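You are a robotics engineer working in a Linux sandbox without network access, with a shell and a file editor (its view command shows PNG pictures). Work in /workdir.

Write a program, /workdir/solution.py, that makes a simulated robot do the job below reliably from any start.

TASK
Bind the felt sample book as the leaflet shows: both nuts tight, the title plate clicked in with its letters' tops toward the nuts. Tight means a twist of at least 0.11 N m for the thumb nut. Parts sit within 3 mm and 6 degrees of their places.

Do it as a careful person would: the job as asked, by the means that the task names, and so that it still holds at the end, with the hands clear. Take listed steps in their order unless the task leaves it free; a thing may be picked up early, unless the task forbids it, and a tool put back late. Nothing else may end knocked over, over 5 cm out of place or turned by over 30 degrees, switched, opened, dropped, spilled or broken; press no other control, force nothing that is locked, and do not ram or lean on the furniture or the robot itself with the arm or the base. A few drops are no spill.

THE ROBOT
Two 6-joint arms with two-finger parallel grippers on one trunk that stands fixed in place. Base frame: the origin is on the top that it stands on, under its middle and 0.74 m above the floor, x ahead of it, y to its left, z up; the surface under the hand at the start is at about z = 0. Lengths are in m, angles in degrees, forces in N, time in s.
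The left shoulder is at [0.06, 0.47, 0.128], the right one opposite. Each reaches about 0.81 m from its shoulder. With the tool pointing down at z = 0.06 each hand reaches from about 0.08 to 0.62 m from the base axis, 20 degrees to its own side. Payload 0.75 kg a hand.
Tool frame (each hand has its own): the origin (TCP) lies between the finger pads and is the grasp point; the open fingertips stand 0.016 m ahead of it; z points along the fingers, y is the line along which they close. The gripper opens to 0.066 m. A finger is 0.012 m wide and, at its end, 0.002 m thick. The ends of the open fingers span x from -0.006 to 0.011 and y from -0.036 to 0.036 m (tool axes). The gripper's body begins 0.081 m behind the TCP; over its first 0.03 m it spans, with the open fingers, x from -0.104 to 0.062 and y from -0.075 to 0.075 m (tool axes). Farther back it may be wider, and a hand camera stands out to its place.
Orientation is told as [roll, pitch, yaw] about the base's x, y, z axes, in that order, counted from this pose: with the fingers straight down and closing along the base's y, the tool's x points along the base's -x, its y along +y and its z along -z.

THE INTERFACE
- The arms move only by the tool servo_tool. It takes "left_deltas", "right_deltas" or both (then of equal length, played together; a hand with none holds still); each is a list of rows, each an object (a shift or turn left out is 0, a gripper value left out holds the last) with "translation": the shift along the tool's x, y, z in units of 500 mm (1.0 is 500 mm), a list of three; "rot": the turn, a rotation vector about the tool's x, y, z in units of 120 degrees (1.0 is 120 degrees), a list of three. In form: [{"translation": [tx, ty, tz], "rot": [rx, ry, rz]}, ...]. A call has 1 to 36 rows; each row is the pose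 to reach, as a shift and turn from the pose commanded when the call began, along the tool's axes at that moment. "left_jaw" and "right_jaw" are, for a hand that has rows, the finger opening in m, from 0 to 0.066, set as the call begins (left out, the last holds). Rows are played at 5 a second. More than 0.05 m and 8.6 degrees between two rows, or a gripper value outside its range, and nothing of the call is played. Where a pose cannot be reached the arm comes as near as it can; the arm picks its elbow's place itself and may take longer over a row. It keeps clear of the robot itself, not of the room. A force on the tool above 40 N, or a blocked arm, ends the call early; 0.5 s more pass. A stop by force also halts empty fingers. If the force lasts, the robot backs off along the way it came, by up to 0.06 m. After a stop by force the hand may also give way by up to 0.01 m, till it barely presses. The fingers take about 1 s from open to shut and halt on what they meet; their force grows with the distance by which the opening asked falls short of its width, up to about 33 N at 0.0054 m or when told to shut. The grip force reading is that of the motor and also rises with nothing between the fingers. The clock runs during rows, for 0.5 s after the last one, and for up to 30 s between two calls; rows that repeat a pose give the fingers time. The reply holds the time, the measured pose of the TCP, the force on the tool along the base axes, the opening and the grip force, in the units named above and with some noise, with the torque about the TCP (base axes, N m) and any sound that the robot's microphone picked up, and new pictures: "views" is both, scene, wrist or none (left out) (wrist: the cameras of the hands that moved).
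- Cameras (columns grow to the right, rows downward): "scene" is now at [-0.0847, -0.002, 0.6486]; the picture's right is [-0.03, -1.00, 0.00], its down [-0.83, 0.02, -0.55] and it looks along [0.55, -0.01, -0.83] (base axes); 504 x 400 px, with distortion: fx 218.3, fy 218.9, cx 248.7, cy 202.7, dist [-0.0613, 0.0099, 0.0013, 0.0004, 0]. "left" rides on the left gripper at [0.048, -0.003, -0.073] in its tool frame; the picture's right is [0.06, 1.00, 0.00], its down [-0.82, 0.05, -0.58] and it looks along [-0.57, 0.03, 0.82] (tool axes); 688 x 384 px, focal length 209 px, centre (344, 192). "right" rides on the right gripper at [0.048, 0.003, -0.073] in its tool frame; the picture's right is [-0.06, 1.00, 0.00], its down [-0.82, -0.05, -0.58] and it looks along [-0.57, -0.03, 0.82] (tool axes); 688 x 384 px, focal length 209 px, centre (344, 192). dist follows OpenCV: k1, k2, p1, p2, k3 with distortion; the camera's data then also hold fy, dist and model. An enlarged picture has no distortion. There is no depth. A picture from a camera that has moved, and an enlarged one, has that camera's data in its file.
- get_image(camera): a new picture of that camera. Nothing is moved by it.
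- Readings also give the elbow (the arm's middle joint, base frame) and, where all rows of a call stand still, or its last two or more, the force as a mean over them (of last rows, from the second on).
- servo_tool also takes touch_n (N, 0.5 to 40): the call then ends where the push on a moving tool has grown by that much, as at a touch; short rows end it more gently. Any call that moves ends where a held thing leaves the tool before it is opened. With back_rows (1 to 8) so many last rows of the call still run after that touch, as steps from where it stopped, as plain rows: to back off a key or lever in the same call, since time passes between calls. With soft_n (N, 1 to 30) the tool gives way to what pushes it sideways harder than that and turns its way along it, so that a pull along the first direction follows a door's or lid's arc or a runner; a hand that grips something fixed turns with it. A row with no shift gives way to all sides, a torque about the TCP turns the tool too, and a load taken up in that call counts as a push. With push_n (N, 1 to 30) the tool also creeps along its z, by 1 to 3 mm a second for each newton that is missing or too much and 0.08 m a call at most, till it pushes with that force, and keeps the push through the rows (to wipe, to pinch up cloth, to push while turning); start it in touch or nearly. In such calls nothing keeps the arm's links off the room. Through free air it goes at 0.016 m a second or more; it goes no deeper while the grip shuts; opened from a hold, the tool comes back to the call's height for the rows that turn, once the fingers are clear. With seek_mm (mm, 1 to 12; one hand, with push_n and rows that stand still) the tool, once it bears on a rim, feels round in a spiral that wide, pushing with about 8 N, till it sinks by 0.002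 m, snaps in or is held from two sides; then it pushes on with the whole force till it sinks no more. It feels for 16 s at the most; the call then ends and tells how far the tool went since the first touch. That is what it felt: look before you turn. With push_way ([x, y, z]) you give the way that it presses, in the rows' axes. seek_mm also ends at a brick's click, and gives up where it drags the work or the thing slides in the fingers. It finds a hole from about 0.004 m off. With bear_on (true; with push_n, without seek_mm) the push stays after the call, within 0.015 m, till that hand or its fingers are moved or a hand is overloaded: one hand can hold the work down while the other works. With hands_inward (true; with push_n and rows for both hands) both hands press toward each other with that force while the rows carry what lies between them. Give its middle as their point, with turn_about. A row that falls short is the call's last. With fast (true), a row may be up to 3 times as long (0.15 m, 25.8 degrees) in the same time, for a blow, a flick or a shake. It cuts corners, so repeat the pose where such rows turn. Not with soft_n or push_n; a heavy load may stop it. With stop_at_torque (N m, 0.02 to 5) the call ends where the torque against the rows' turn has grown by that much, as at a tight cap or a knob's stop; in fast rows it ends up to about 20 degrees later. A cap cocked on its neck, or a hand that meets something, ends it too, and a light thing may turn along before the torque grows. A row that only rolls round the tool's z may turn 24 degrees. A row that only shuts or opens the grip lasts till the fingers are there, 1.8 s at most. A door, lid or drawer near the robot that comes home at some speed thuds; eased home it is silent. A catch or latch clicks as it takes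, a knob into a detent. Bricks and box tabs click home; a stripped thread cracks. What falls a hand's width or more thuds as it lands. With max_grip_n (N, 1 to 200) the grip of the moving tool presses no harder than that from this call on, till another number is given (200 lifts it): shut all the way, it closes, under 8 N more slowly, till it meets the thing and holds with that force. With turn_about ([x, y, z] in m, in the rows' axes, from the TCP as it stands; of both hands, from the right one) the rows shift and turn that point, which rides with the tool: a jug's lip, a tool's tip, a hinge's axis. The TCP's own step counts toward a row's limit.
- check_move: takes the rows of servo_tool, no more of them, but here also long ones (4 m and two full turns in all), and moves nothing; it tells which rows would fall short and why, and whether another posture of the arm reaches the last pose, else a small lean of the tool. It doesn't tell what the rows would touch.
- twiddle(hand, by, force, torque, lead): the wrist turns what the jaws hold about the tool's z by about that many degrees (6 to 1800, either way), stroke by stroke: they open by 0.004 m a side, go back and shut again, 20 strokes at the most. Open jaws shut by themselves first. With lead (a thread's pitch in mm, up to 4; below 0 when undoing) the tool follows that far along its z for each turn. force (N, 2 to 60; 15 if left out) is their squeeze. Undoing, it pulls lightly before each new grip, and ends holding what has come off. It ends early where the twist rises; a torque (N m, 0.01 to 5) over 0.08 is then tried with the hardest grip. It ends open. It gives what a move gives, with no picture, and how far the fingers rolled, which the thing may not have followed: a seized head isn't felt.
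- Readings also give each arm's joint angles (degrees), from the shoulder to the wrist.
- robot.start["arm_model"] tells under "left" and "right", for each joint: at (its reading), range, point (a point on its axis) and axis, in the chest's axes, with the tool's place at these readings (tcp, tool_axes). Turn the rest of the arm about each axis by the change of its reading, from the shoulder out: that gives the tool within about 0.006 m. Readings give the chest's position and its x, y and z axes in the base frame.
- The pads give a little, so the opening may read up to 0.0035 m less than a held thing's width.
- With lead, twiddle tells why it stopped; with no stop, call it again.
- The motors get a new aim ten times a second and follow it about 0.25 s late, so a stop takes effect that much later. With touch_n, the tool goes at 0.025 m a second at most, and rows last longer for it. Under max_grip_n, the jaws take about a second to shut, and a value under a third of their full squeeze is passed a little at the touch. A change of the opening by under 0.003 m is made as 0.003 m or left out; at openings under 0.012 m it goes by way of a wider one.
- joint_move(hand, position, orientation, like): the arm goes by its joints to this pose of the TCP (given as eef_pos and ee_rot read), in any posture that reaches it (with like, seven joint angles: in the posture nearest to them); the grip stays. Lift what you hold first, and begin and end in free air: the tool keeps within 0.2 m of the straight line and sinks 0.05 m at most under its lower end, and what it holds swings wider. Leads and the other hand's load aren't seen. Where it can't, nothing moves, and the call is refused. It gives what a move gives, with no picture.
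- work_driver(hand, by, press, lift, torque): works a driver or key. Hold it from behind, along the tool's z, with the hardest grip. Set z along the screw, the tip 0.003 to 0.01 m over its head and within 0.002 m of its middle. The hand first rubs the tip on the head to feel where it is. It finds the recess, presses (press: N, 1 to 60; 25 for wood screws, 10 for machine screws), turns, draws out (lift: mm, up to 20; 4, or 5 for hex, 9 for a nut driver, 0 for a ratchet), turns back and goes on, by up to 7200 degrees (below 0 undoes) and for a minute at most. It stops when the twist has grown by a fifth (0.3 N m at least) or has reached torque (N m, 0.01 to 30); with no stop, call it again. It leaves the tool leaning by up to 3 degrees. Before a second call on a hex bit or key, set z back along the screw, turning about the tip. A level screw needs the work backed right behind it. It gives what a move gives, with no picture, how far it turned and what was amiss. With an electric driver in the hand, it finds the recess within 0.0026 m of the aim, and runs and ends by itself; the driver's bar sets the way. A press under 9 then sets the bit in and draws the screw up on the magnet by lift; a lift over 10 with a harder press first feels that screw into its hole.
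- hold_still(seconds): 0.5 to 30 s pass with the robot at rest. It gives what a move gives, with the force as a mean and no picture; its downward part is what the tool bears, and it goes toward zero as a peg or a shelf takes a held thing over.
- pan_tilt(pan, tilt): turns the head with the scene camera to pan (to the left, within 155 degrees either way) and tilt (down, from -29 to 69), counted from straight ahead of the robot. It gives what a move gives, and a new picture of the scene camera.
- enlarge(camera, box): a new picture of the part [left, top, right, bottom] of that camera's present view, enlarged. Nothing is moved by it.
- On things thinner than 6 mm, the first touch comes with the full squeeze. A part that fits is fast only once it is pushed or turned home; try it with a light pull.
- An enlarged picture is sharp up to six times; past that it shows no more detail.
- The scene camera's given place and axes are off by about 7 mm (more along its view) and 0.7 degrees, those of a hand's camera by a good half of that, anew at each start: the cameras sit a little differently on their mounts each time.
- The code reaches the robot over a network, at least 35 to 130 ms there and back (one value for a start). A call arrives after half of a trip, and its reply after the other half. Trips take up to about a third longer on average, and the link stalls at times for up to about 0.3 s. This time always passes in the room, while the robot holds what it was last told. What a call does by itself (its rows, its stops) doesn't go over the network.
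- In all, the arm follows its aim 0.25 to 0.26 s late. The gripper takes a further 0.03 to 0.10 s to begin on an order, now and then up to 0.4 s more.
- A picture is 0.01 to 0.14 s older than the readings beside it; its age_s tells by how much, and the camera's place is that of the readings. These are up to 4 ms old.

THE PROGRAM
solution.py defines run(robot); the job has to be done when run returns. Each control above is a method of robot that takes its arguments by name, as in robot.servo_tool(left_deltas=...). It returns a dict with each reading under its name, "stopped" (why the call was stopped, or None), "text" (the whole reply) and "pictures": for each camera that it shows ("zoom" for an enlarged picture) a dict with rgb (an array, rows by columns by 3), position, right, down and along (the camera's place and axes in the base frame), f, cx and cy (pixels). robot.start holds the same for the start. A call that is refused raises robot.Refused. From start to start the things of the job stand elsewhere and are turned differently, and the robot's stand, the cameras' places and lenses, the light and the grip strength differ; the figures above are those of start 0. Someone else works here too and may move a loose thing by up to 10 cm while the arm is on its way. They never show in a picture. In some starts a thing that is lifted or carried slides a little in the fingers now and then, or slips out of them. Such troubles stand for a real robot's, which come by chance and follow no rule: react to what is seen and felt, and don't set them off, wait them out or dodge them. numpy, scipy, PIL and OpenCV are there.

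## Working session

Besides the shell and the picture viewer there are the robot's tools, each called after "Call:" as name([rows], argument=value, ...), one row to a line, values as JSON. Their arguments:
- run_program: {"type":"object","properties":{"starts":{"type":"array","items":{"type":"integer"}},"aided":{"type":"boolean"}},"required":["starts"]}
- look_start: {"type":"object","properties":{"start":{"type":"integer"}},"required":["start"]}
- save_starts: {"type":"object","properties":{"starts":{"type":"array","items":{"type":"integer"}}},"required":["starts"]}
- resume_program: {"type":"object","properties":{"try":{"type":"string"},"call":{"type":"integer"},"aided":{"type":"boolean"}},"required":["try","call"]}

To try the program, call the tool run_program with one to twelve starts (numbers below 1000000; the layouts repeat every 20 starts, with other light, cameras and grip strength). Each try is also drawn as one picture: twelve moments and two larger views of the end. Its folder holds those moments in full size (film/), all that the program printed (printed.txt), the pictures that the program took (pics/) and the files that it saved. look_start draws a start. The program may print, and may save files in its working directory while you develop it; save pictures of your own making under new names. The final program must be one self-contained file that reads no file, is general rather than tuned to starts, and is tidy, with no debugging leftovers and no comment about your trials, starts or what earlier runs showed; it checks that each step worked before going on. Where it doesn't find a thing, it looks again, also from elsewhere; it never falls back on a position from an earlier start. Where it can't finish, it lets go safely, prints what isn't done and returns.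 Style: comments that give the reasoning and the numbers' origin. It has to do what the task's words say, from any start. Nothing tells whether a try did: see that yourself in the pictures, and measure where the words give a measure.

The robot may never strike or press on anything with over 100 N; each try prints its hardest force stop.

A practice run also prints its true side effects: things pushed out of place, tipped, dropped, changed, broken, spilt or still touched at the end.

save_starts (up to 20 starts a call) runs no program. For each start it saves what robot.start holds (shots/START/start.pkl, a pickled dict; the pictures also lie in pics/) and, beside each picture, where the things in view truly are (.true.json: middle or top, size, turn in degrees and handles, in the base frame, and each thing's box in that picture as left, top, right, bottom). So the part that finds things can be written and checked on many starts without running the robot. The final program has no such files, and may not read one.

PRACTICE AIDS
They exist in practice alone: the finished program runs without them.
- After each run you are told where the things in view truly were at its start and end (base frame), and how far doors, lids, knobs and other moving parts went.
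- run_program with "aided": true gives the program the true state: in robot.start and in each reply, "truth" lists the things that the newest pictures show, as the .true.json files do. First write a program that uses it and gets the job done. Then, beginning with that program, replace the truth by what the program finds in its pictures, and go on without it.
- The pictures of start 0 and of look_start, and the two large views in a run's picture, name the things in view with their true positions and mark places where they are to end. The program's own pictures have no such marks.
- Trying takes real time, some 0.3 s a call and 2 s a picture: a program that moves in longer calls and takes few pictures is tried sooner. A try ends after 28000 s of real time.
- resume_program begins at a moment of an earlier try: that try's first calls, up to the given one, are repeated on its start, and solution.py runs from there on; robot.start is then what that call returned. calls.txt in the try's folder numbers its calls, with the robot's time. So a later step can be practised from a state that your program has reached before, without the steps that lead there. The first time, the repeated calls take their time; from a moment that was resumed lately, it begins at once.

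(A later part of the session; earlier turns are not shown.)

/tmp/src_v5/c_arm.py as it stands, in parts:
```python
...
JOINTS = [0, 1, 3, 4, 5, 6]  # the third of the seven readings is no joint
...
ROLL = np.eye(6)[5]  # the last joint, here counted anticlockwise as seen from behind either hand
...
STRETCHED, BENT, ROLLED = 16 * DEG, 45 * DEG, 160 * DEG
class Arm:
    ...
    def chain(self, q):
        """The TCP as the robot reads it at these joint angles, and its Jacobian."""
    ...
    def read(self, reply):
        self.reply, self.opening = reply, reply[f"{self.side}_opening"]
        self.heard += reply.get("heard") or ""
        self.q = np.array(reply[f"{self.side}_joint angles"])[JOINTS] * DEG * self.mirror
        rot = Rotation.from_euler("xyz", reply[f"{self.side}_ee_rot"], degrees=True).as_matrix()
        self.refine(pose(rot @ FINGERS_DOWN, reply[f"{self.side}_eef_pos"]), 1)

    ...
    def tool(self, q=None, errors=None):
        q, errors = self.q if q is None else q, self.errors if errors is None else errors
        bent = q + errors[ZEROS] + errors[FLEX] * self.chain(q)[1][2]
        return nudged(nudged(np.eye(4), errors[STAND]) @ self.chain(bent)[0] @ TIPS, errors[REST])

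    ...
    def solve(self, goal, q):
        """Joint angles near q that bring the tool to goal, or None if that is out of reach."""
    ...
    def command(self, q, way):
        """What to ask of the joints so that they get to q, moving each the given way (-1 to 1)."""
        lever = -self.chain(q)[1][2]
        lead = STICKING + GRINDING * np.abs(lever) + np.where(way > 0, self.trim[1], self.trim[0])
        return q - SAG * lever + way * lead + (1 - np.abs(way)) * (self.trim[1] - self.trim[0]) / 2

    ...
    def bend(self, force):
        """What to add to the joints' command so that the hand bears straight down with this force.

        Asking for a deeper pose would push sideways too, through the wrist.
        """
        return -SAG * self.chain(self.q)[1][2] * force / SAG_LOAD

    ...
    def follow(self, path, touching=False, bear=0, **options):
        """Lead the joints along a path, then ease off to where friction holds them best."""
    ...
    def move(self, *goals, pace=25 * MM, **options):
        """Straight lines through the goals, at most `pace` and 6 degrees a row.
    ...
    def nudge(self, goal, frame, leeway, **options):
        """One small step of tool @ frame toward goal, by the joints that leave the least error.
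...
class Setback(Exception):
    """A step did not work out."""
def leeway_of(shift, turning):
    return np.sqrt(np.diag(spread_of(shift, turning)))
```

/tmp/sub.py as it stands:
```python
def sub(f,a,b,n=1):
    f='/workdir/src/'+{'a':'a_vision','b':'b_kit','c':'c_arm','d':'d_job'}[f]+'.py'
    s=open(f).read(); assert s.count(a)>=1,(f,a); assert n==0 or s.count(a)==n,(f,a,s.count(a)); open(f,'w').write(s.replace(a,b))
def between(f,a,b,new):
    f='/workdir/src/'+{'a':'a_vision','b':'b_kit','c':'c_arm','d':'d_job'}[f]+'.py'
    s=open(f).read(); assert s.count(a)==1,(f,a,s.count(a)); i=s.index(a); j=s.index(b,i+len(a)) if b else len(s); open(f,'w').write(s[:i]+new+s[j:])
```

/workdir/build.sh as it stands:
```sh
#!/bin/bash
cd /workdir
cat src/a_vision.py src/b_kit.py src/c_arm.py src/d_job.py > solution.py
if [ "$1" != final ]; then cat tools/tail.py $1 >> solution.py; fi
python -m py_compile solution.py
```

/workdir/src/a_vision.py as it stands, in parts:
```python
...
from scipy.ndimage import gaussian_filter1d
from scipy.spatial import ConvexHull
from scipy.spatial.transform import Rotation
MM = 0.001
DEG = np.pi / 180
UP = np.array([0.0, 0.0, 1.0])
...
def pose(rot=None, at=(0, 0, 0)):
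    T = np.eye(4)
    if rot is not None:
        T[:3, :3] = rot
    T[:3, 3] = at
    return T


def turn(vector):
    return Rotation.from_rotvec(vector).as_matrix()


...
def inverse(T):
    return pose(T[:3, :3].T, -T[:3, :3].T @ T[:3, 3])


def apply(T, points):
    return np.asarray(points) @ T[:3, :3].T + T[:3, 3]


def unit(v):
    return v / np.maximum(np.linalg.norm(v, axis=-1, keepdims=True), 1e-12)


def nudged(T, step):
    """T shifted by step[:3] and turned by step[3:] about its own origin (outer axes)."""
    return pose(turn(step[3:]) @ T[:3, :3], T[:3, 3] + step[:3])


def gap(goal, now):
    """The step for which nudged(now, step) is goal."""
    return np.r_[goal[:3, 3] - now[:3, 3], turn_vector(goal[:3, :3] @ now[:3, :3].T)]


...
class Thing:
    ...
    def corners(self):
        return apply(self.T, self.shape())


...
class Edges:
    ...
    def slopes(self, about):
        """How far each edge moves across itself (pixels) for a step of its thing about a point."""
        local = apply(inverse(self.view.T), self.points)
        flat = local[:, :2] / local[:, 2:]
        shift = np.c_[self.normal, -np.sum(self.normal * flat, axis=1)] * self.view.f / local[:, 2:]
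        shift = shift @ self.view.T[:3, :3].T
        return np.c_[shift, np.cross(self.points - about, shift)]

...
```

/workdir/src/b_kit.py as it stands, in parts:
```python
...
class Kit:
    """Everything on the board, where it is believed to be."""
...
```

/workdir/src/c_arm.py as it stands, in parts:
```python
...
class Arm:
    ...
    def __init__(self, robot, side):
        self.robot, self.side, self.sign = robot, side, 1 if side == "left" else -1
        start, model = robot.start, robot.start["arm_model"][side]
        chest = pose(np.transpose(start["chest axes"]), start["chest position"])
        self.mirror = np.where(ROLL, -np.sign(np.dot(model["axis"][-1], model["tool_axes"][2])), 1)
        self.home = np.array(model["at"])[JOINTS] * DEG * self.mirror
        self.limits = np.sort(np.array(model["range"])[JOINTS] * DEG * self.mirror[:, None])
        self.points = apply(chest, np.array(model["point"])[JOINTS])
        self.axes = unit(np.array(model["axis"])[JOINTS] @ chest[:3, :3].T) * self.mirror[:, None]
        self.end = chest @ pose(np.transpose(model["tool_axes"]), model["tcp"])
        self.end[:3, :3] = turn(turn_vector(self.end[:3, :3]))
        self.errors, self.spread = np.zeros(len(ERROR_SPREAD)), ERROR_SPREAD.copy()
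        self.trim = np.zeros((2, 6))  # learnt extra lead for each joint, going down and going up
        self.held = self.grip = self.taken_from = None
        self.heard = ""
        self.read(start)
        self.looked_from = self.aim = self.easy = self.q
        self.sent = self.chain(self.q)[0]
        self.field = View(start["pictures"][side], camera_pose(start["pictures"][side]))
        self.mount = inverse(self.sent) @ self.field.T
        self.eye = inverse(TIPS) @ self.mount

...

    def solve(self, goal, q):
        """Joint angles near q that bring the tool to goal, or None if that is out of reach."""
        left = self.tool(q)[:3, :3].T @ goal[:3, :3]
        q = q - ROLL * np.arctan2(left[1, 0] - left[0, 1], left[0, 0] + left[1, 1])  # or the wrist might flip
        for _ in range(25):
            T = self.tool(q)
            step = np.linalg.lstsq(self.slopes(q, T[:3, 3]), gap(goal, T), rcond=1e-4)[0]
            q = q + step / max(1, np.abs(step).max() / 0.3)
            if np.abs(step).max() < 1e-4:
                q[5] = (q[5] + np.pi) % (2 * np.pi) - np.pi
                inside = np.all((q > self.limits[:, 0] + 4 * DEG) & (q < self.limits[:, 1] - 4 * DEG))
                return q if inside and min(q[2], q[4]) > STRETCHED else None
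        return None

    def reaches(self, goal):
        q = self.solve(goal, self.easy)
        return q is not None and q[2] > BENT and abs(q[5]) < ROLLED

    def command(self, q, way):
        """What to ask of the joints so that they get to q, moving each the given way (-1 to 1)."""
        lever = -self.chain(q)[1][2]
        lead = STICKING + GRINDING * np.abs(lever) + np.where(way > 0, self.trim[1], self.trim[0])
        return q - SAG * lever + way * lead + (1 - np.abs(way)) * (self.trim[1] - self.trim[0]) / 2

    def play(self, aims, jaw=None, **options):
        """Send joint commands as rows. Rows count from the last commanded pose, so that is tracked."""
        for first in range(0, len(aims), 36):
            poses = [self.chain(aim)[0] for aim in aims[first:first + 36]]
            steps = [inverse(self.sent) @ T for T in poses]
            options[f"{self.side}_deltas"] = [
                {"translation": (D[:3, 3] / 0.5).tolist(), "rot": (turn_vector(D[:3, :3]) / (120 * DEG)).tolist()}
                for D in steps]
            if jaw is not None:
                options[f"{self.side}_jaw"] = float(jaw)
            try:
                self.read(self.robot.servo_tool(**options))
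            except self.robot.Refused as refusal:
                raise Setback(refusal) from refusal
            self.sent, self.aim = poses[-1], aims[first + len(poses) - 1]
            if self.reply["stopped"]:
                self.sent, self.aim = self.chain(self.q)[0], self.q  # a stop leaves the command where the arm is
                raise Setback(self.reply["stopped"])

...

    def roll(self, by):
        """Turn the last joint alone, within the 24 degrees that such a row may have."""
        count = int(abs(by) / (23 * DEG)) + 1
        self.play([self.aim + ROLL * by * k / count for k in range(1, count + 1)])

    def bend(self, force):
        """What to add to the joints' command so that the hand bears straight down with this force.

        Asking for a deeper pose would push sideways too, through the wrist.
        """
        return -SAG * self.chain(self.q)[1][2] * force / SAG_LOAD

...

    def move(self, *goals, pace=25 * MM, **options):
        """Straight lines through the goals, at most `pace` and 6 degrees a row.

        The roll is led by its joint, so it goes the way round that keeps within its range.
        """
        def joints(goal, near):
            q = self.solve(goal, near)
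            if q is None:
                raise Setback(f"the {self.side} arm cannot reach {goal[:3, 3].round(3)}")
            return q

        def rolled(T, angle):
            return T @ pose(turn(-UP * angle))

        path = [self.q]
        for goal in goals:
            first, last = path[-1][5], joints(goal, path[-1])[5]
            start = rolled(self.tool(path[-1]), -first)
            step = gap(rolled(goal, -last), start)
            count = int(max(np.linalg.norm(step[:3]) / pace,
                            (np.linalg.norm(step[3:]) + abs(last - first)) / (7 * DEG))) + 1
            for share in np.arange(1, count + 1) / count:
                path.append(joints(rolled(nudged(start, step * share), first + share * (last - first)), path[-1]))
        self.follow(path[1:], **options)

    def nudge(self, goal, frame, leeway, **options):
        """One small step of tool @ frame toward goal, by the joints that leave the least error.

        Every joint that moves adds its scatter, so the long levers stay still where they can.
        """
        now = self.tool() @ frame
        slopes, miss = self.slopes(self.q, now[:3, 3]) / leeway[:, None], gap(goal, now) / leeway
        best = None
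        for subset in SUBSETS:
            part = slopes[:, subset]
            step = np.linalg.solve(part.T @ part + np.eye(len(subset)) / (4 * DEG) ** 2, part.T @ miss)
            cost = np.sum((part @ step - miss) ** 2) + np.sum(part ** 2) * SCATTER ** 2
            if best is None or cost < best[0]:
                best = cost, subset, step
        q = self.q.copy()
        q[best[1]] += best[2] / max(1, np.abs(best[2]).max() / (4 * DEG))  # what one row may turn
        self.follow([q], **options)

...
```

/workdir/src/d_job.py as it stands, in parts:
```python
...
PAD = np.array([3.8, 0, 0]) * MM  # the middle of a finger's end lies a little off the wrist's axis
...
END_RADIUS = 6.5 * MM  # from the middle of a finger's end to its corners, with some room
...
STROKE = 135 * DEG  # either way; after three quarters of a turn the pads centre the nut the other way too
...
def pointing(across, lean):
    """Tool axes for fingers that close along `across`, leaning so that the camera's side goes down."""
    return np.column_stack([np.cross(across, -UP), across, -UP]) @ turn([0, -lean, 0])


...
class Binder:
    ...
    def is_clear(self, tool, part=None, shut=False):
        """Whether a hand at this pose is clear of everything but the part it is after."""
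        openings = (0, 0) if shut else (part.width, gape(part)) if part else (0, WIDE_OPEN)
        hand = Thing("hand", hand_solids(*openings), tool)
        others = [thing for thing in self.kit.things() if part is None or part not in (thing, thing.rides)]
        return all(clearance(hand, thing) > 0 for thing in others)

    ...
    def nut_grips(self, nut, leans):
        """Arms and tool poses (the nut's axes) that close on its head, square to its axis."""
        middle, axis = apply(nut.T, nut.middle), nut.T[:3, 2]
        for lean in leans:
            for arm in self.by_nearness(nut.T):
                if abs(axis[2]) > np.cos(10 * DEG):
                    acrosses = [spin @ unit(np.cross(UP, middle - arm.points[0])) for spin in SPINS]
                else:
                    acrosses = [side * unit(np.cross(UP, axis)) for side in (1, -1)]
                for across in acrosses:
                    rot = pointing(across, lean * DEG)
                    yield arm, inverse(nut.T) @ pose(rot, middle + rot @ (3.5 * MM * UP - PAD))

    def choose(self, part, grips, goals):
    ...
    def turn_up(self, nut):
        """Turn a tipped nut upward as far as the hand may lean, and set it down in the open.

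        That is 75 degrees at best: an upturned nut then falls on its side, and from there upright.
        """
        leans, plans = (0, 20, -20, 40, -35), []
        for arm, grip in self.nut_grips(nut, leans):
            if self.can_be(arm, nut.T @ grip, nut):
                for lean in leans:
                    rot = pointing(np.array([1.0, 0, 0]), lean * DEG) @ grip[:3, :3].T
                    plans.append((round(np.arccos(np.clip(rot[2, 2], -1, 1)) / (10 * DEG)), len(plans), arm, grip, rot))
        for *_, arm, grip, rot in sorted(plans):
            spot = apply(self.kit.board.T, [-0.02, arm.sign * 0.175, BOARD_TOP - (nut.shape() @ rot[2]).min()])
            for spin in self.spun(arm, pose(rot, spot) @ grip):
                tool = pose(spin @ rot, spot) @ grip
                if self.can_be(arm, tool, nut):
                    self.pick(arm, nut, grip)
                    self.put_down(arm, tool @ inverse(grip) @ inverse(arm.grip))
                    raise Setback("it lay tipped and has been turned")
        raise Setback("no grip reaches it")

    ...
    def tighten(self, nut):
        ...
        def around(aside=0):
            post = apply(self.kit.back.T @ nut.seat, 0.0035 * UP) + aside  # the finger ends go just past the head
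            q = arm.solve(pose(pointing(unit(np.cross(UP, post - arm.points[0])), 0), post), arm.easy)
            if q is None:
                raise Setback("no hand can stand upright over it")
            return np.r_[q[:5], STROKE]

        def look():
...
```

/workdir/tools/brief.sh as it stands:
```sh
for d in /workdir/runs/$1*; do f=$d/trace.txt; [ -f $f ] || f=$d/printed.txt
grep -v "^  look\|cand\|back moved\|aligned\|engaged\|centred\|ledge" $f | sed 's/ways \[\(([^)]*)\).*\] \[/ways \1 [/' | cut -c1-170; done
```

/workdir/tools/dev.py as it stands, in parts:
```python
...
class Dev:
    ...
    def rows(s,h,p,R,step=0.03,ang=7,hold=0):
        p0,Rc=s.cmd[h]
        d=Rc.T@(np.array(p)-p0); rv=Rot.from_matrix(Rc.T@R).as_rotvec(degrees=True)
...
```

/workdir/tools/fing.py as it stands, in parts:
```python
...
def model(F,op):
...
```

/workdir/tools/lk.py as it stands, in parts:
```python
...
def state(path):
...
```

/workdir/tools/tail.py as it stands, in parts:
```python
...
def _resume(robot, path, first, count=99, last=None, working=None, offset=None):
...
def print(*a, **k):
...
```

```bash
cd /workdir; ls runs/047*; ls runs/047*/ | head -50; sh tools/brief.sh 047 | head -80
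```

```text
calls.txt
film
film.png
log.pkl
look000.jpg
look001.jpg
look002.jpg
look003.jpg
look004.jpg
look005.jpg
look006.jpg
look007.jpg
look008.jpg
look009.jpg
look010.jpg
look011.jpg
look012.jpg
look013.jpg
look014.jpg
look015.jpg
look016.jpg
look017.jpg
look018.jpg
look019.jpg
look020.jpg
look021.jpg
look022.jpg
look023.jpg
look024.jpg
look025.jpg
look026.jpg
look027.jpg
look028.jpg
look029.jpg
look030.jpg
look031.jpg
look032.jpg
look033.jpg
look034.jpg
look035.jpg
look036.jpg
look037.jpg
look038.jpg
look039.jpg
pics
printed.txt
solution.py
trace.txt
calls.txt
film
film.png
log.pkl
look000.jpg
look001.jpg
look002.jpg
look003.jpg
look004.jpg
look005.jpg
look006.jpg
look007.jpg
look008.jpg
look009.jpg
look010.jpg
look011.jpg
look012.jpg
look013.jpg
look014.jpg
look015.jpg
look016.jpg
look017.jpg
look018.jpg
look019.jpg
look020.jpg
look021.jpg
look022.jpg
look023.jpg
look024.jpg
look025.jpg
look026.jpg
look027.jpg
look028.jpg
look029.jpg
look030.jpg
look031.jpg
look032.jpg
look033.jpg
look034.jpg
look035.jpg
look036.jpg
look037.jpg
look038.jpg
look039.jpg
pics
printed.txt
solution.py
trace.txt
== thumb nut
  ways (103, 179) [ 354.38 -122.78   26.27]
  ways (159, 179) [ 353.98 -123.34   26.21]
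  shut 0.0158 [   1.75   -3.39    9.67 1000.  ]
thumb nut: it lay tipped and has been turned
  ways (95, 179) [ 339.57 -139.91   26.23]
  ways (161, 179) [ 339.32 -140.48   26.15]
  shut 0.0158 [   3.27   -3.87    9.92 1000.  ]
thumb nut: it lay tipped and has been turned
  ways (96, 179) [ 339.61 -139.44   26.23]
  ways (157, 179) [ 339.43 -140.     26.13]
  shut 0.0158 [   3.37   -3.45    9.82 1000.  ]
thumb nut: it lay tipped and has been turned
  ways (101, 179) [ 339.79 -139.38   26.24]
  ways (157, 179) [ 339.47 -139.95   26.17]
  shut 0.0167 [   4.7     0.48    9.2  1000.  ]
thumb nut: it lay tipped and has been turned
  ways (114, 179) [ 339.39 -139.17   26.23]
  ways (180, 179) [ 339.07 -139.72   26.14]
  shut 0.0158 [   3.94   -3.71    9.39 1000.  ]
thumb nut: row 4 steps farther than a row can; nothing moved
  ways (103, 0) [ 337.46 -142.44   12.82]
  ways (160, 179) [ 337.64 -142.51   26.15]
  shut 0.0158 [   3.14   -3.42    9.92 1000.  ]
thumb nut: it lay tipped and has been turned
  ways (109, 179) [ 339.52 -138.98   26.2 ]
  ways (168, 179) [ 339.33 -139.5    26.13]
  shut 0.0158 [   2.97   -3.05    9.47 1000.  ]
thumb nut: it lay tipped and has been turned
  ways (108, 179) [ 339.5  -140.3    26.23]
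  ways (175, 179) [ 339.28 -140.84   26.15]
  shut 0.0158 [   3.71   -3.09   10.66 1000.  ]
thumb nut: row 4 steps farther than a row can; nothing moved
  ways (115, 179) [ 340.35 -141.21   26.23]
  ways (178, 179) [ 340.1  -141.78   26.14]
  shut 0.0158 [   3.97   -4.38    9.97 1000.  ]
thumb nut: it lay tipped and has been turned
  ways (113, 179) [ 339.67 -139.5    26.25]
  ways (179, 179) [ 339.34 -140.1    26.18]
  shut 0.0158 [   2.68   -3.02    9.55 1000.  ]
thumb nut: it lay tipped and has been turned
thumb nut: the right arm cannot reach [ 0.35 -0.13  0.09]
thumb nut: the right arm cannot reach [ 0.35 -0.13  0.09]
Traceback (most recent call last):
  File "solution.py", line 1785, in run
    _run(_Logged(robot))
    ~~~~^^^^^^^^^^^^^^^^
  File "solution.py", line 1813, in _run
    _resume(robot, '046_start70/state0468.pkl', 12, 2, last=(355,-123,13), working='right', offset=497)
    ~~~~~~~^^^^^^^^^^^^^^^^^^^^^^^^^^^^^^^^^^^^^^^^^^^^^^^^^^^^^^^^^^^^^^^^^^^^^^^^^^^^^^^^^^^^^^^^^^^^
  File "solution.py", line 1805, in _resume
    print("==", part.name); b.persist(step, part); b.checkpoint(part.name)
                            ~~~~~~~~~^^^^^^^^^^^^
  File "solution.py", line 1702, in persist
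    raise Setback(f"the {part.name} could not be put in place")
<run_path>.Setback: the thumb nut could not be put in place

real 252 cpu 48
```

```bash
cd /workdir; cat > /tmp/t.py <<'E'
exec(open('/workdir/tools/lk.py').read())
b=state('046_start70/state0468.pkl'); old=b.kit
kit=b.kit=Kit(old.board.T)
for n,o in zip([kit.back,*kit.pages,kit.plate,*kit.nuts],[old.back,*old.pages,old.plate,*old.nuts]):
    n.T,n.spread,n.last,n.seat,n.rides=o.T,o.spread,o.last,o.seat,kit.back if o.rides is old.back else None
nut=kit.nuts[0]
print(kit.board.T, [n.T[:3,3] for n in kit.nuts])
for pos in ([339.5,-140,26.2],[340,-260,26.2],[420,-200,26.2],[270,-200,26.2]):
  nut.T=pose(turn([np.pi,0,0]),np.array(pos)*MM)
  arm=b.arms[1]
  print(pos, apply(inverse(kit.board.T),nut.T[:3,3])/MM)
  middle=apply(nut.T,nut.middle)
  for lean in (50,45,40,30,-30,-35,-42):
    row=''
    for a in range(-180,180,15):
        across=turn(UP*a*DEG)@unit(np.cross(UP,middle-arm.points[0]))
        rot=pointing(across,lean*DEG); tool=pose(rot,middle+rot@(3.5*MM*UP-PAD))
        q=arm.solve(tool,arm.easy)
        r='.' if q is None else 'e' if q[2]<=BENT else 'r' if abs(q[5])>=ROLLED else ('O' if b.is_clear(tool,nut) else 'c')
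        row+=r
    print(f'{lean:4d}',row)
E
python /tmp/t.py
```

```text
[[1.   0.   0.   0.37]
 [0.   1.   0.   0.05]
 [0.   0.   1.   0.  ]
 [0.   0.   0.   1.  ]] [array([0.33, 0.09, 0.05]), array([0.53, 0.  , 0.02])]
[339.5, -140, 26.2] [ -30.5 -188.    26.2]
  50 ..cccccccccc.cccccccccc.
  45 .rcccccccccc.ccccccccccr
  40 .rccccccccc...cccccccccr
  30 .rcccccccccc.ccccccccccr
 -30 .ccccccccccccccccccccccc
 -35 ..ccccccccccccccccccccc.
 -42 ..ccccccccccccccccccccc.
[340, -260, 26.2] [ -30.  -308.    26.2]
  50 .rrccccccccc.cccccccccr.
  45 .rrccccccccc.cccccccccr.
  40 .rrcccccccc...ccccccccr.
  30 .rrccccccccc.cccccccccrr
 -30 .cccccccccccccccccccccc.
 -35 ..ccccccccccccccccccccc.
 -42 .ccccccccccccccccccccccc
[420, -200, 26.2] [  50.  -248.    26.2]
  50 ...ccccccccc.ccccccccc..
  45 ..cccccccccc.cccccccccc.
  40 .rccccccccc...cccccccccr
  30 .rcccccccccccccccccccccr
 -30 .ccccccccccccccccccccccc
 -35 ..ccccccccccccccccccccc.
 -42 ..ccccccccce.eccccccccc.
[270, -200, 26.2] [-100.  -248.    26.2]
  50 .rrccccccccc.cccccccccr.
  45 .rrccccccccc.cccccccccr.
  40 .rrcccccccc...ccccccccr.
  30 .rrccccccccc.cccccccccrr
 -30 ..ccccccccccccccccccccc.
 -35 ..ccccccccccccccccccccc.
 -42 .ccccccccccccccccccccccc
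```

```bash
cd /workdir; cp -r src /tmp/src_v6; cat > /tmp/e.py <<'E'
exec(open('/tmp/sub.py').read())
sub('a','from scipy.spatial import ConvexHull','from scipy.optimize import lsq_linear\nfrom scipy.spatial import ConvexHull')
sub('c','''        self.limits = np.sort(np.array(model["range"])[JOINTS] * DEG * self.mirror[:, None])
''','''        self.limits = np.sort(np.array(model["range"])[JOINTS] * DEG * self.mirror[:, None]) + [4 * DEG, -4 * DEG]
        self.limits[[2, 4], 0] = STRETCHED  # neither the elbow nor the wrist may flip
''')
between('c','    def solve(self, goal, q):','    def command(','''    def solve(self, goal, q):
        """Joint angles near q that bring the tool to goal. At a joint's limit, the attitude gives way."""
        left = self.tool(q)[:3, :3].T @ goal[:3, :3]
        q = q - ROLL * np.arctan2(left[1, 0] - left[0, 1], left[0, 0] + left[1, 1])
        weight = 1 / leeway_of(1, 3)
        for _ in range(25):
            T, room = self.tool(q), np.where(ROLL, [[-np.inf], [np.inf]], self.limits.T - q)
            step = lsq_linear(self.slopes(q, T[:3, 3]) * weight[:, None], gap(goal, T) * weight, room, "bvls").x
            q = q + step / max(1, np.abs(step).max() / 0.3)
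            if np.abs(step).max() < 1e-4:
                break
        return np.r_[q[:5], np.clip((q[5] + np.pi) % (2 * np.pi) - np.pi, *self.limits[5])]

    def reaches(self, goal):
        q = self.solve(goal, self.easy)
        return np.abs(gap(goal, self.tool(q))).max() < 1e-3 and q[2] > BENT and abs(q[5]) < ROLLED

''')
sub('c','''        for first in range(0, len(aims), 36):
            poses = [self.chain(aim)[0] for aim in aims[first:first + 36]]
''','''        aims = [row for before, aim in zip([self.aim, *aims], aims) for row in self.rows(before, aim)]
        for first in range(0, len(aims), 36):
            poses = [self.chain(aim)[0] for aim in aims[first:first + 36]]
''')
sub('c','''    def play(self, aims''','''    def rows(self, before, aim):
        """A step of the joints, cut to what rows may do: 50 mm and 8.6 degrees, or 24 of roll alone."""
        step = gap(self.chain(aim)[0], self.chain(before)[0])
        if np.array_equal(aim[:5], before[:5]):
            length = abs(aim[5] - before[5]) / (23 * DEG)
        else:
            length = max(np.linalg.norm(step[:3]) / (45 * MM), np.linalg.norm(step[3:]) / (8.2 * DEG))
        return np.linspace(before, aim, int(length) + 2)[1:]

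    def play(self, aims''')
between('c','    def roll(self, by):','    def bend(','''    def roll(self, by):
        self.play([self.aim + ROLL * by])

''')
between('c','    def move(self, *goals','    def nudge(','''    def move(self, *goals, pace=25 * MM, **options):
        """Straight lines through the goals, at most `pace` and 7 degrees a row.

        The roll is led by its joint, so it goes the way round that keeps within its range.
        """
        path = [self.q]
        for goal in goals:
            first, last = path[-1], self.solve(goal, path[-1])
            if np.linalg.norm(gap(goal, self.tool(last))[:3]) > 3 * MM:
                raise Setback(f"the {self.side} arm cannot reach {goal[:3, 3].round(3)}")
            start, roll = self.tool(first * (1 - ROLL)), last[5] - first[5]
            step = gap(self.tool(last * (1 - ROLL)), start)
            count = int(max(np.linalg.norm(step[:3]) / pace, (np.linalg.norm(step[3:]) + abs(roll)) / (7 * DEG))) + 1
            for share in np.arange(1, count + 1) / count:
                path.append(np.r_[self.solve(nudged(start, step * share), path[-1])[:5], first[5] + share * roll])
        self.follow(path[1:], **options)

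''')
sub('d','''            q = arm.solve(pose(pointing(unit(np.cross(UP, post - arm.points[0])), 0), post), arm.easy)
            if q is None:
                raise Setback("no hand can stand upright over it")
            return np.r_[q[:5], STROKE]
''','''            upright = pose(pointing(unit(np.cross(UP, post - arm.points[0])), 0), post)
            return np.r_[arm.solve(upright, arm.easy)[:5], STROKE]
''')
sub('d','''        middle, axis = apply(nut.T, nut.middle), nut.T[:3, 2]
''','''        middle, axis, ground = apply(nut.T, nut.middle), nut.T[:3, 2], nut.corners()[:, 2].min()
''')
sub('d','''                    yield arm, inverse(nut.T) @ pose(rot, middle + rot @ (3.5 * MM * UP - PAD))
''','''                    end = middle + 3.5 * MM * rot[:, 2]  # an upturned nut's head is close to the ground
                    end[2] = max(end[2], ground + 1 * MM + END_RADIUS * abs(np.sin(lean * DEG)))
                    yield arm, inverse(nut.T) @ pose(rot, end - rot @ PAD)
''')
sub('d','That is 75 degrees at best','That is 80 degrees at best')
sub('d','(0, 20, -20, 40, -35), []','(0, 20, -20, 43, -37), []')
E
python /tmp/e.py; cat > /tmp/t.py <<'E'
exec(open('/workdir/tools/lk.py').read())
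b=state('046_start70/state0468.pkl'); old=b.kit
kit=b.kit=Kit(old.board.T)
for n,o in zip([kit.back,*kit.pages,kit.plate,*kit.nuts],[old.back,*old.pages,old.plate,*old.nuts]):
    n.T,n.spread,n.last,n.seat,n.rides=o.T,o.spread,o.last,o.seat,kit.back if o.rides is old.back else None
for a in b.arms:
    a.limits=a.limits+[4*DEG,-4*DEG]; a.limits[[2,4],0]=STRETCHED
nut=kit.nuts[1]
def pick(arm,part,grip): print('pick',arm.side,arm.solve(part.T@grip,arm.easy)/DEG, (part.T@grip)[:3,3]/MM); arm.grip=inverse(grip)
def put(arm,tool): print('put',arm.solve(tool,arm.easy)/DEG, np.arccos((tool@arm.grip)[2,2])/DEG, tool[:3,3]/MM)
b.pick=pick; b.put_down=put
for pos,r in (([339.5,-140,26.2],[np.pi,0,0]),([340,-260,26.2],[np.pi,0,0]),([355,-123,26.2],[np.pi,0,0]),([355,-123,21.5],[np.pi/2,0,0]),([355,-123,21.5],[0,np.pi/2,0]),([355,-123,21.5],[0,-np.pi/2,0]),([355,-123,21.5],[-np.pi/2,0,0])):
  nut.T=pose(turn(r),np.array(pos)*MM); t=time.time()
  try: b.turn_up(nut)
  except Setback as s: print(s, time.time()-t)
E
python /tmp/t.py
```

```text
pick right [  59.99    9.63  132.16  -94.47   19.69 -113.52] [ 343.99 -137.44   21.19]
put [ 50.75  53.16  50.88  -3.18 113.28   0.79] 100.00000000000001 [ 347.42 -130.09   16.87]
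it lay tipped and has been turned 1.2552852630615234
pick right [  50.17   -1.91  148.76 -104.77   22.09 -127.17] [ 344.94 -258.5    21.19]
put [ 50.75  53.16  50.88  -3.18 113.28   0.79] 100.00000000000001 [ 347.42 -130.09   16.87]
it lay tipped and has been turned 2.402021884918213
pick right [  59.21   12.7   127.23  -89.71   19.28 -107.92] [ 359.49 -120.44   21.19]
put [ 50.75  53.16  50.88  -3.18 113.28   0.79] 100.00000000000003 [ 347.42 -130.09   16.87]
it lay tipped and has been turned 1.1949117183685303
pick right [ 34.16  16.58 120.48  65.23  37.8  111.69] [ 355.   -125.93   21.53]
put [ 50.68  54.26  48.92  -3.03 114.14   0.55] 9.999999999999867 [ 349.69 -127.37   15.97]
it lay tipped and has been turned 0.1619398593902588
pick right [ 38.66  51.08  56.75  22.89 107.   142.89] [ 357.93 -123.     21.53]
put [ 50.68  54.26  48.92  -3.03 114.14   0.55] 9.999999999999867 [ 349.69 -127.37   15.97]
it lay tipped and has been turned 0.15390944480895996
pick right [  68.55   19.53  115.69  -64.97   45.7  -113.02] [ 352.07 -123.     21.53]
put [ 50.68  54.26  48.92  -3.03 114.14   0.55] 9.999999999999867 [ 349.69 -127.37   15.97]
it lay tipped and has been turned 0.15093064308166504
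pick right [  56.16   37.3    74.21  -14.24   85.5  -147.35] [ 355.   -119.67   19.51]
put [ 50.74  53.3   50.56  -3.15 113.45   0.75] 33.000000000000036 [ 347.77 -129.67   17.09]
it lay tipped and has been turned 0.13993525505065918
```

```bash
cd /workdir; cat > /tmp/e.py <<'E'
exec(open('/tmp/sub.py').read())
sub('c','''        return np.abs(gap(goal, self.tool(q))).max() < 1e-3 and q[2] > BENT and abs(q[5]) < ROLLED
''','''        inside = q[2] > BENT and q[4] > 2 * STRETCHED and abs(q[5]) < ROLLED
        return inside and np.abs(gap(goal, self.tool(q))).max() < 1e-3
''')
E
python /tmp/e.py; python /tmp/t.py; cat > /tmp/x70.py <<'E'
_rest = _restore
def _restore(robot, path):
    b = _rest(robot, path)
    for a in b.arms:
        a.limits = a.limits + [4 * DEG, -4 * DEG]; a.limits[[2, 4], 0] = STRETCHED
    return b
def _run(robot):
    _resume(robot, '046_start70/state0468.pkl', 12, 2, last=(355,-123,13), working='right', offset=497)
E
./build.sh /tmp/x70.py
```

```text
pick right [  66.68   14.17  124.86  -73.79   36.92 -113.45] [ 344.59 -139.12   21.19]
put [ 50.75  53.16  50.89  -3.18 113.27   0.79] 100.00000000000001 [ 347.42 -130.09   16.84]
it lay tipped and has been turned 1.264939546585083
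pick right [  58.58    3.39  141.56  -78.62   38.07 -124.24] [ 345.16 -260.28   21.19]
put [ 50.75  53.16  50.88  -3.18 113.28   0.79] 100.00000000000001 [ 347.42 -130.09   16.86]
it lay tipped and has been turned 2.424546957015991
pick right [  65.53   17.16  119.83  -71.69   36.96 -109.87] [ 360.09 -122.13   21.19]
put [ 50.75  53.16  50.89  -3.18 113.27   0.79] 100.00000000000001 [ 347.42 -130.09   16.84]
it lay tipped and has been turned 1.1594808101654053
pick right [ 34.16  16.58 120.48  65.23  37.8  111.69] [ 355.   -125.93   21.53]
put [ 50.68  54.26  48.92  -3.03 114.14   0.55] 9.999999999999867 [ 349.69 -127.37   15.97]
it lay tipped and has been turned 0.14940905570983887
pick right [ 38.66  51.08  56.75  22.89 107.   142.89] [ 357.93 -123.     21.53]
put [ 50.68  54.26  48.92  -3.03 114.14   0.55] 9.999999999999867 [ 349.69 -127.37   15.97]
it lay tipped and has been turned 0.1329662799835205
pick right [  68.55   19.53  115.69  -64.97   45.7  -113.02] [ 352.07 -123.     21.53]
put [ 50.68  54.26  48.92  -3.03 114.14   0.55] 9.999999999999867 [ 349.69 -127.37   15.97]
it lay tipped and has been turned 0.13637447357177734
pick right [  56.16   37.3    74.21  -14.24   85.5  -147.35] [ 355.   -119.67   19.51]
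put [ 50.74  53.3   50.56  -3.15 113.45   0.75] 33.000000000000036 [ 347.77 -129.67   17.09]
it lay tipped and has been turned 0.14049601554870605
```

Call:
resume_program(try="046_start70", call=497)

```text
start 70: the program ran to its end; ended at 1013 s after 285 calls; force stops 0; side effects: none; picture: runs/048_start70/film.png
truly, at the start (base frame, m): green sample leaf middle [0.275, 0.214, 0.022], turned -90.0 degrees; spacer strip middle [0.275, 0.375, 0.022], turned -90.0 degrees; blue sample leaf middle [0.455, -0.136, 0.022], turned -90.0 degrees; spacer strip middle [0.365, 0.375, 0.022], turned -90.0 degrees; red sample leaf middle [0.455, 0.214, 0.022], turned -90.0 degrees; spacer strip middle [0.455, 0.375, 0.022], turned -90.0 degrees; yellow sample leaf middle [0.275, -0.136, 0.022], turned -90.0 degrees; spacer strip middle [0.275, -0.295, 0.022], turned -90.0 degrees; pink sample leaf middle [0.365, 0.214, 0.022], turned -90.0 degrees; spacer strip middle [0.365, -0.295, 0.022], turned -90.0 degrees; front cover middle [0.365, -0.131, 0.023], turned -90.0 degrees; thumb nut middle [0.524, -0.004, 0.011], turned 2.0 degrees; thumb nut middle [0.397, 0.106, 0.019], turned 6.0 degrees; title plate middle [0.465, 0.04, 0.023], turned -90.0 degrees; back cover middle [0.305, 0.04, 0.033], turned -90.0 degrees; sample book kit board middle [0.365, 0.04, 0.01], turned -90.0 degrees
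truly, at the end (base frame, m): green sample leaf middle [0.305, 0.04, 0.019], turned -91.0 degrees; spacer strip middle [0.324, 0.041, 0.02], turned -91.0 degrees; blue sample leaf middle [0.305, 0.039, 0.024], turned -91.0 degrees; spacer strip middle [0.324, 0.04, 0.025], turned -90.0 degrees; red sample leaf middle [0.306, 0.038, 0.029], turned -91.0 degrees; spacer strip middle [0.324, 0.039, 0.03], turned -91.0 degrees; yellow sample leaf middle [0.306, 0.038, 0.034], turned -91.0 degrees; spacer strip middle [0.324, 0.039, 0.035], turned -91.0 degrees; pink sample leaf middle [0.305, 0.038, 0.039], turned -91.0 degrees; spacer strip middle [0.323, 0.039, 0.04], turned -91.0 degrees; front cover middle [0.306, 0.044, 0.044], turned -90.0 degrees; thumb nut middle [0.323, 0.0, 0.051], turned -178.0 degrees; thumb nut middle [0.324, 0.08, 0.051], turned -31.0 degrees; title plate middle [0.297, 0.044, 0.048], turned -90.0 degrees; back cover middle [0.305, 0.04, 0.033], turned -90.0 degrees; sample book kit board middle [0.365, 0.04, 0.01], turned -90.0 degrees
thumb nut: it lay tipped and has been turned
thumb nut: it lay tipped and has been turned
real 559 cpu 24
```

```bash
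cd /workdir; sh tools/brief.sh 048 | head -80
```

```text
== thumb nut
  ways (102, 179) [ 354.41 -122.81   26.26]
  ways (159, 179) [ 354.06 -123.3    26.18]
  shut 0.0156 [   5.01   -0.99    4.42 1000.  ]
thumb nut: it lay tipped and has been turned
  ways (44, 90) [ 349.55 -126.84   21.12]
  ways (115, 89) [ 349.95 -126.61   20.43]
  shut 0.0158 [  -0.66   -1.02    3.34 1000.  ]
thumb nut: it lay tipped and has been turned
  ways (110, 0) [ 349.28 -127.88   13.25]
  shut 0.0158 [   1.87    1.84    4.51 1000.  ]
   beside [ 5.17 10.52  6.75  0.84 -0.5  -0.63] [-0.8, -0.7, -1.1]
   seen [-0.3   0.1  -3.24  0.22 -1.13  8.04] [-2.3, -4.0, -4.4]
  lies True 0.78 [-0.57  0.27  1.74 -0.12 -1.14  0.01]
CHECKPOINT 584 nut on
   friction [-0.   -0.02 -0.02 -0.    0.   -0.  ] [-0.96 -0.34 -0.03  0.1  -0.24  0.04]
   stroke nut -3.7 miss [ 0.18  0.24 -2.21] went [ 1.27  2.72 -0.9 ] 0.0156 [0.09 0.08 0.03 0.09 0.02 0.01 0.03 0.02 0.03 0.02]
   stroke nut -4.2 miss [ 0.11  0.79 -2.81] went [ 1.1   0.52 -0.89] 0.0169 [0.05 0.06 0.05 0.05 0.07 0.01 0.05 0.01 0.01]
   stroke nut -4.8 miss [-0.57  0.78 -2.31] went [ 0.49  0.65 -0.88] 0.0169 [ 0.06 -0.    0.02  0.02  0.05  0.01  0.03  0.05  0.01]
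   stroke nut -5.5 miss [ 0.32  0.42 -1.58] went [ 0.1   0.05 -0.99] 0.0169 [ 0.02  0.02  0.03  0.01  0.08  0.05  0.01 -0.    0.01  0.04  0.03 -0.01]
   stroke nut -6.2 miss [ 0.62 -0.27 -1.1 ] went [-0.01 -0.74 -0.6 ] 0.0156 [ 0.04  0.01 -0.02  0.03  0.06  0.05  0.04  0.06  0.04]
   stroke nut -6.7 miss [ 0.05  0.16 -0.81] went [-0.26 -0.1  -0.91] 0.0156 [-0.    0.05  0.04  0.07 -0.02  0.01  0.02  0.03  0.03]
   stroke nut -7.2 miss [ 0.3  -0.28 -2.27] went [ 0.59  0.37 -0.8 ] 0.0156 [0.01 0.05 0.05 0.06 0.02 0.07 0.04 0.03 0.02]
   stroke nut -7.4 miss [-0.34  0.3  -0.49] went [ 0.02  0.06 -0.9 ] 0.0156 [ 0.07 -0.02  0.01  0.04 -0.    0.01  0.03  0.04  0.02]
   stroke nut -7.8 miss [ 0.28 -0.51  2.16] went [-1.59  0.23 -0.31] 0.0156 [0.04 0.06 0.02 0.13 0.14 0.16 0.18]
   stroke nut -8.2 miss [0.54 1.59 2.12] went [-0.1  -0.13 -0.1 ] 0.0163 [0.27]
   dry [0.61 1.65 3.37]
   dry [-0.81 -1.32  4.1 ]
   stroke nut -8.2 miss [-0.41  0.12  0.52] went [-0.01 -0.02 -0.19] 0.0158 [0.25]
CHECKPOINT 747 thumb nut
== title plate
  ink 0.43002546 1.1556542
  shut 0.0189 [   0.34   -4.37    4.   1000.  ]
   beside [-0.71 -0.07 19.79 -0.22  0.35 -0.05] [-2.0, 3.4, -1.1]
   seen [ 0.46 -0.24  0.08  1.01  0.11  0.61] [-0.8, 2.3, -0.4]
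  lies True 0.83 [ 0.23 -0.   -0.06 -0.01  0.06  0.02]
  press 6 [ 0.82 -1.15  0.71 -0.74 -0.24  0.13] [0.1, -1.1, 11.5] None
  press 10 [ 0.74 -1.17  0.32 -0.84 -0.31  0.12] [-0.7, 1.8, 15.9] None
  press 14 [ 0.54 -1.02 -0.48 -0.71 -0.27  0.1 ] [1.4, -1.5, 21.4] snap
  lies True 0.82 [ 0.11 -0.47 -0.07 -0.03  0.1   0.12]
CHECKPOINT 781 title plate
real 559 cpu 24
```

View /workdir/runs/048_start70/film.png

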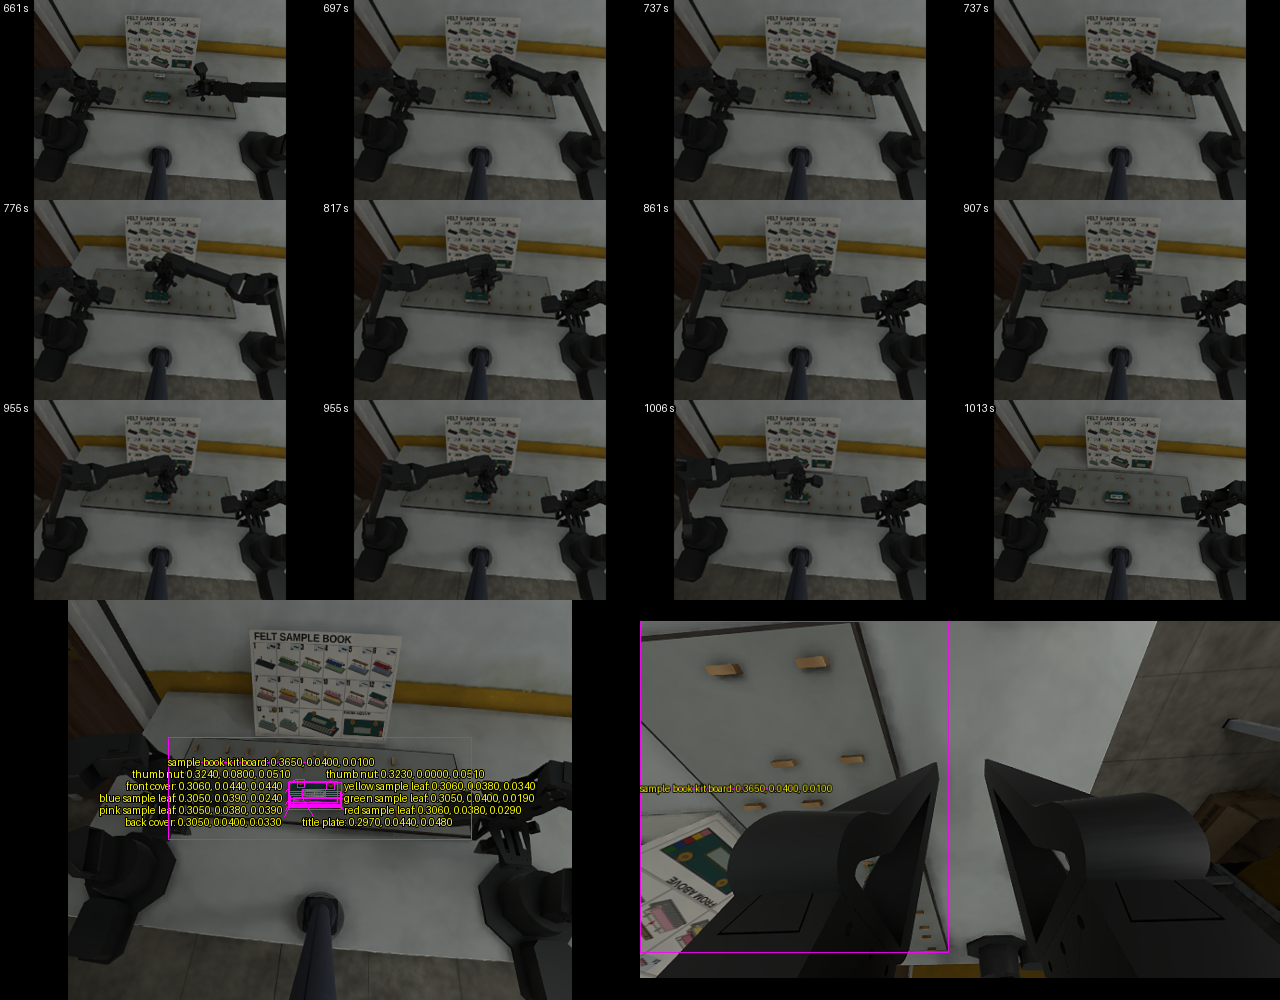

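```bash
cd /workdir; ./build.sh
```

```text
(no output)
```

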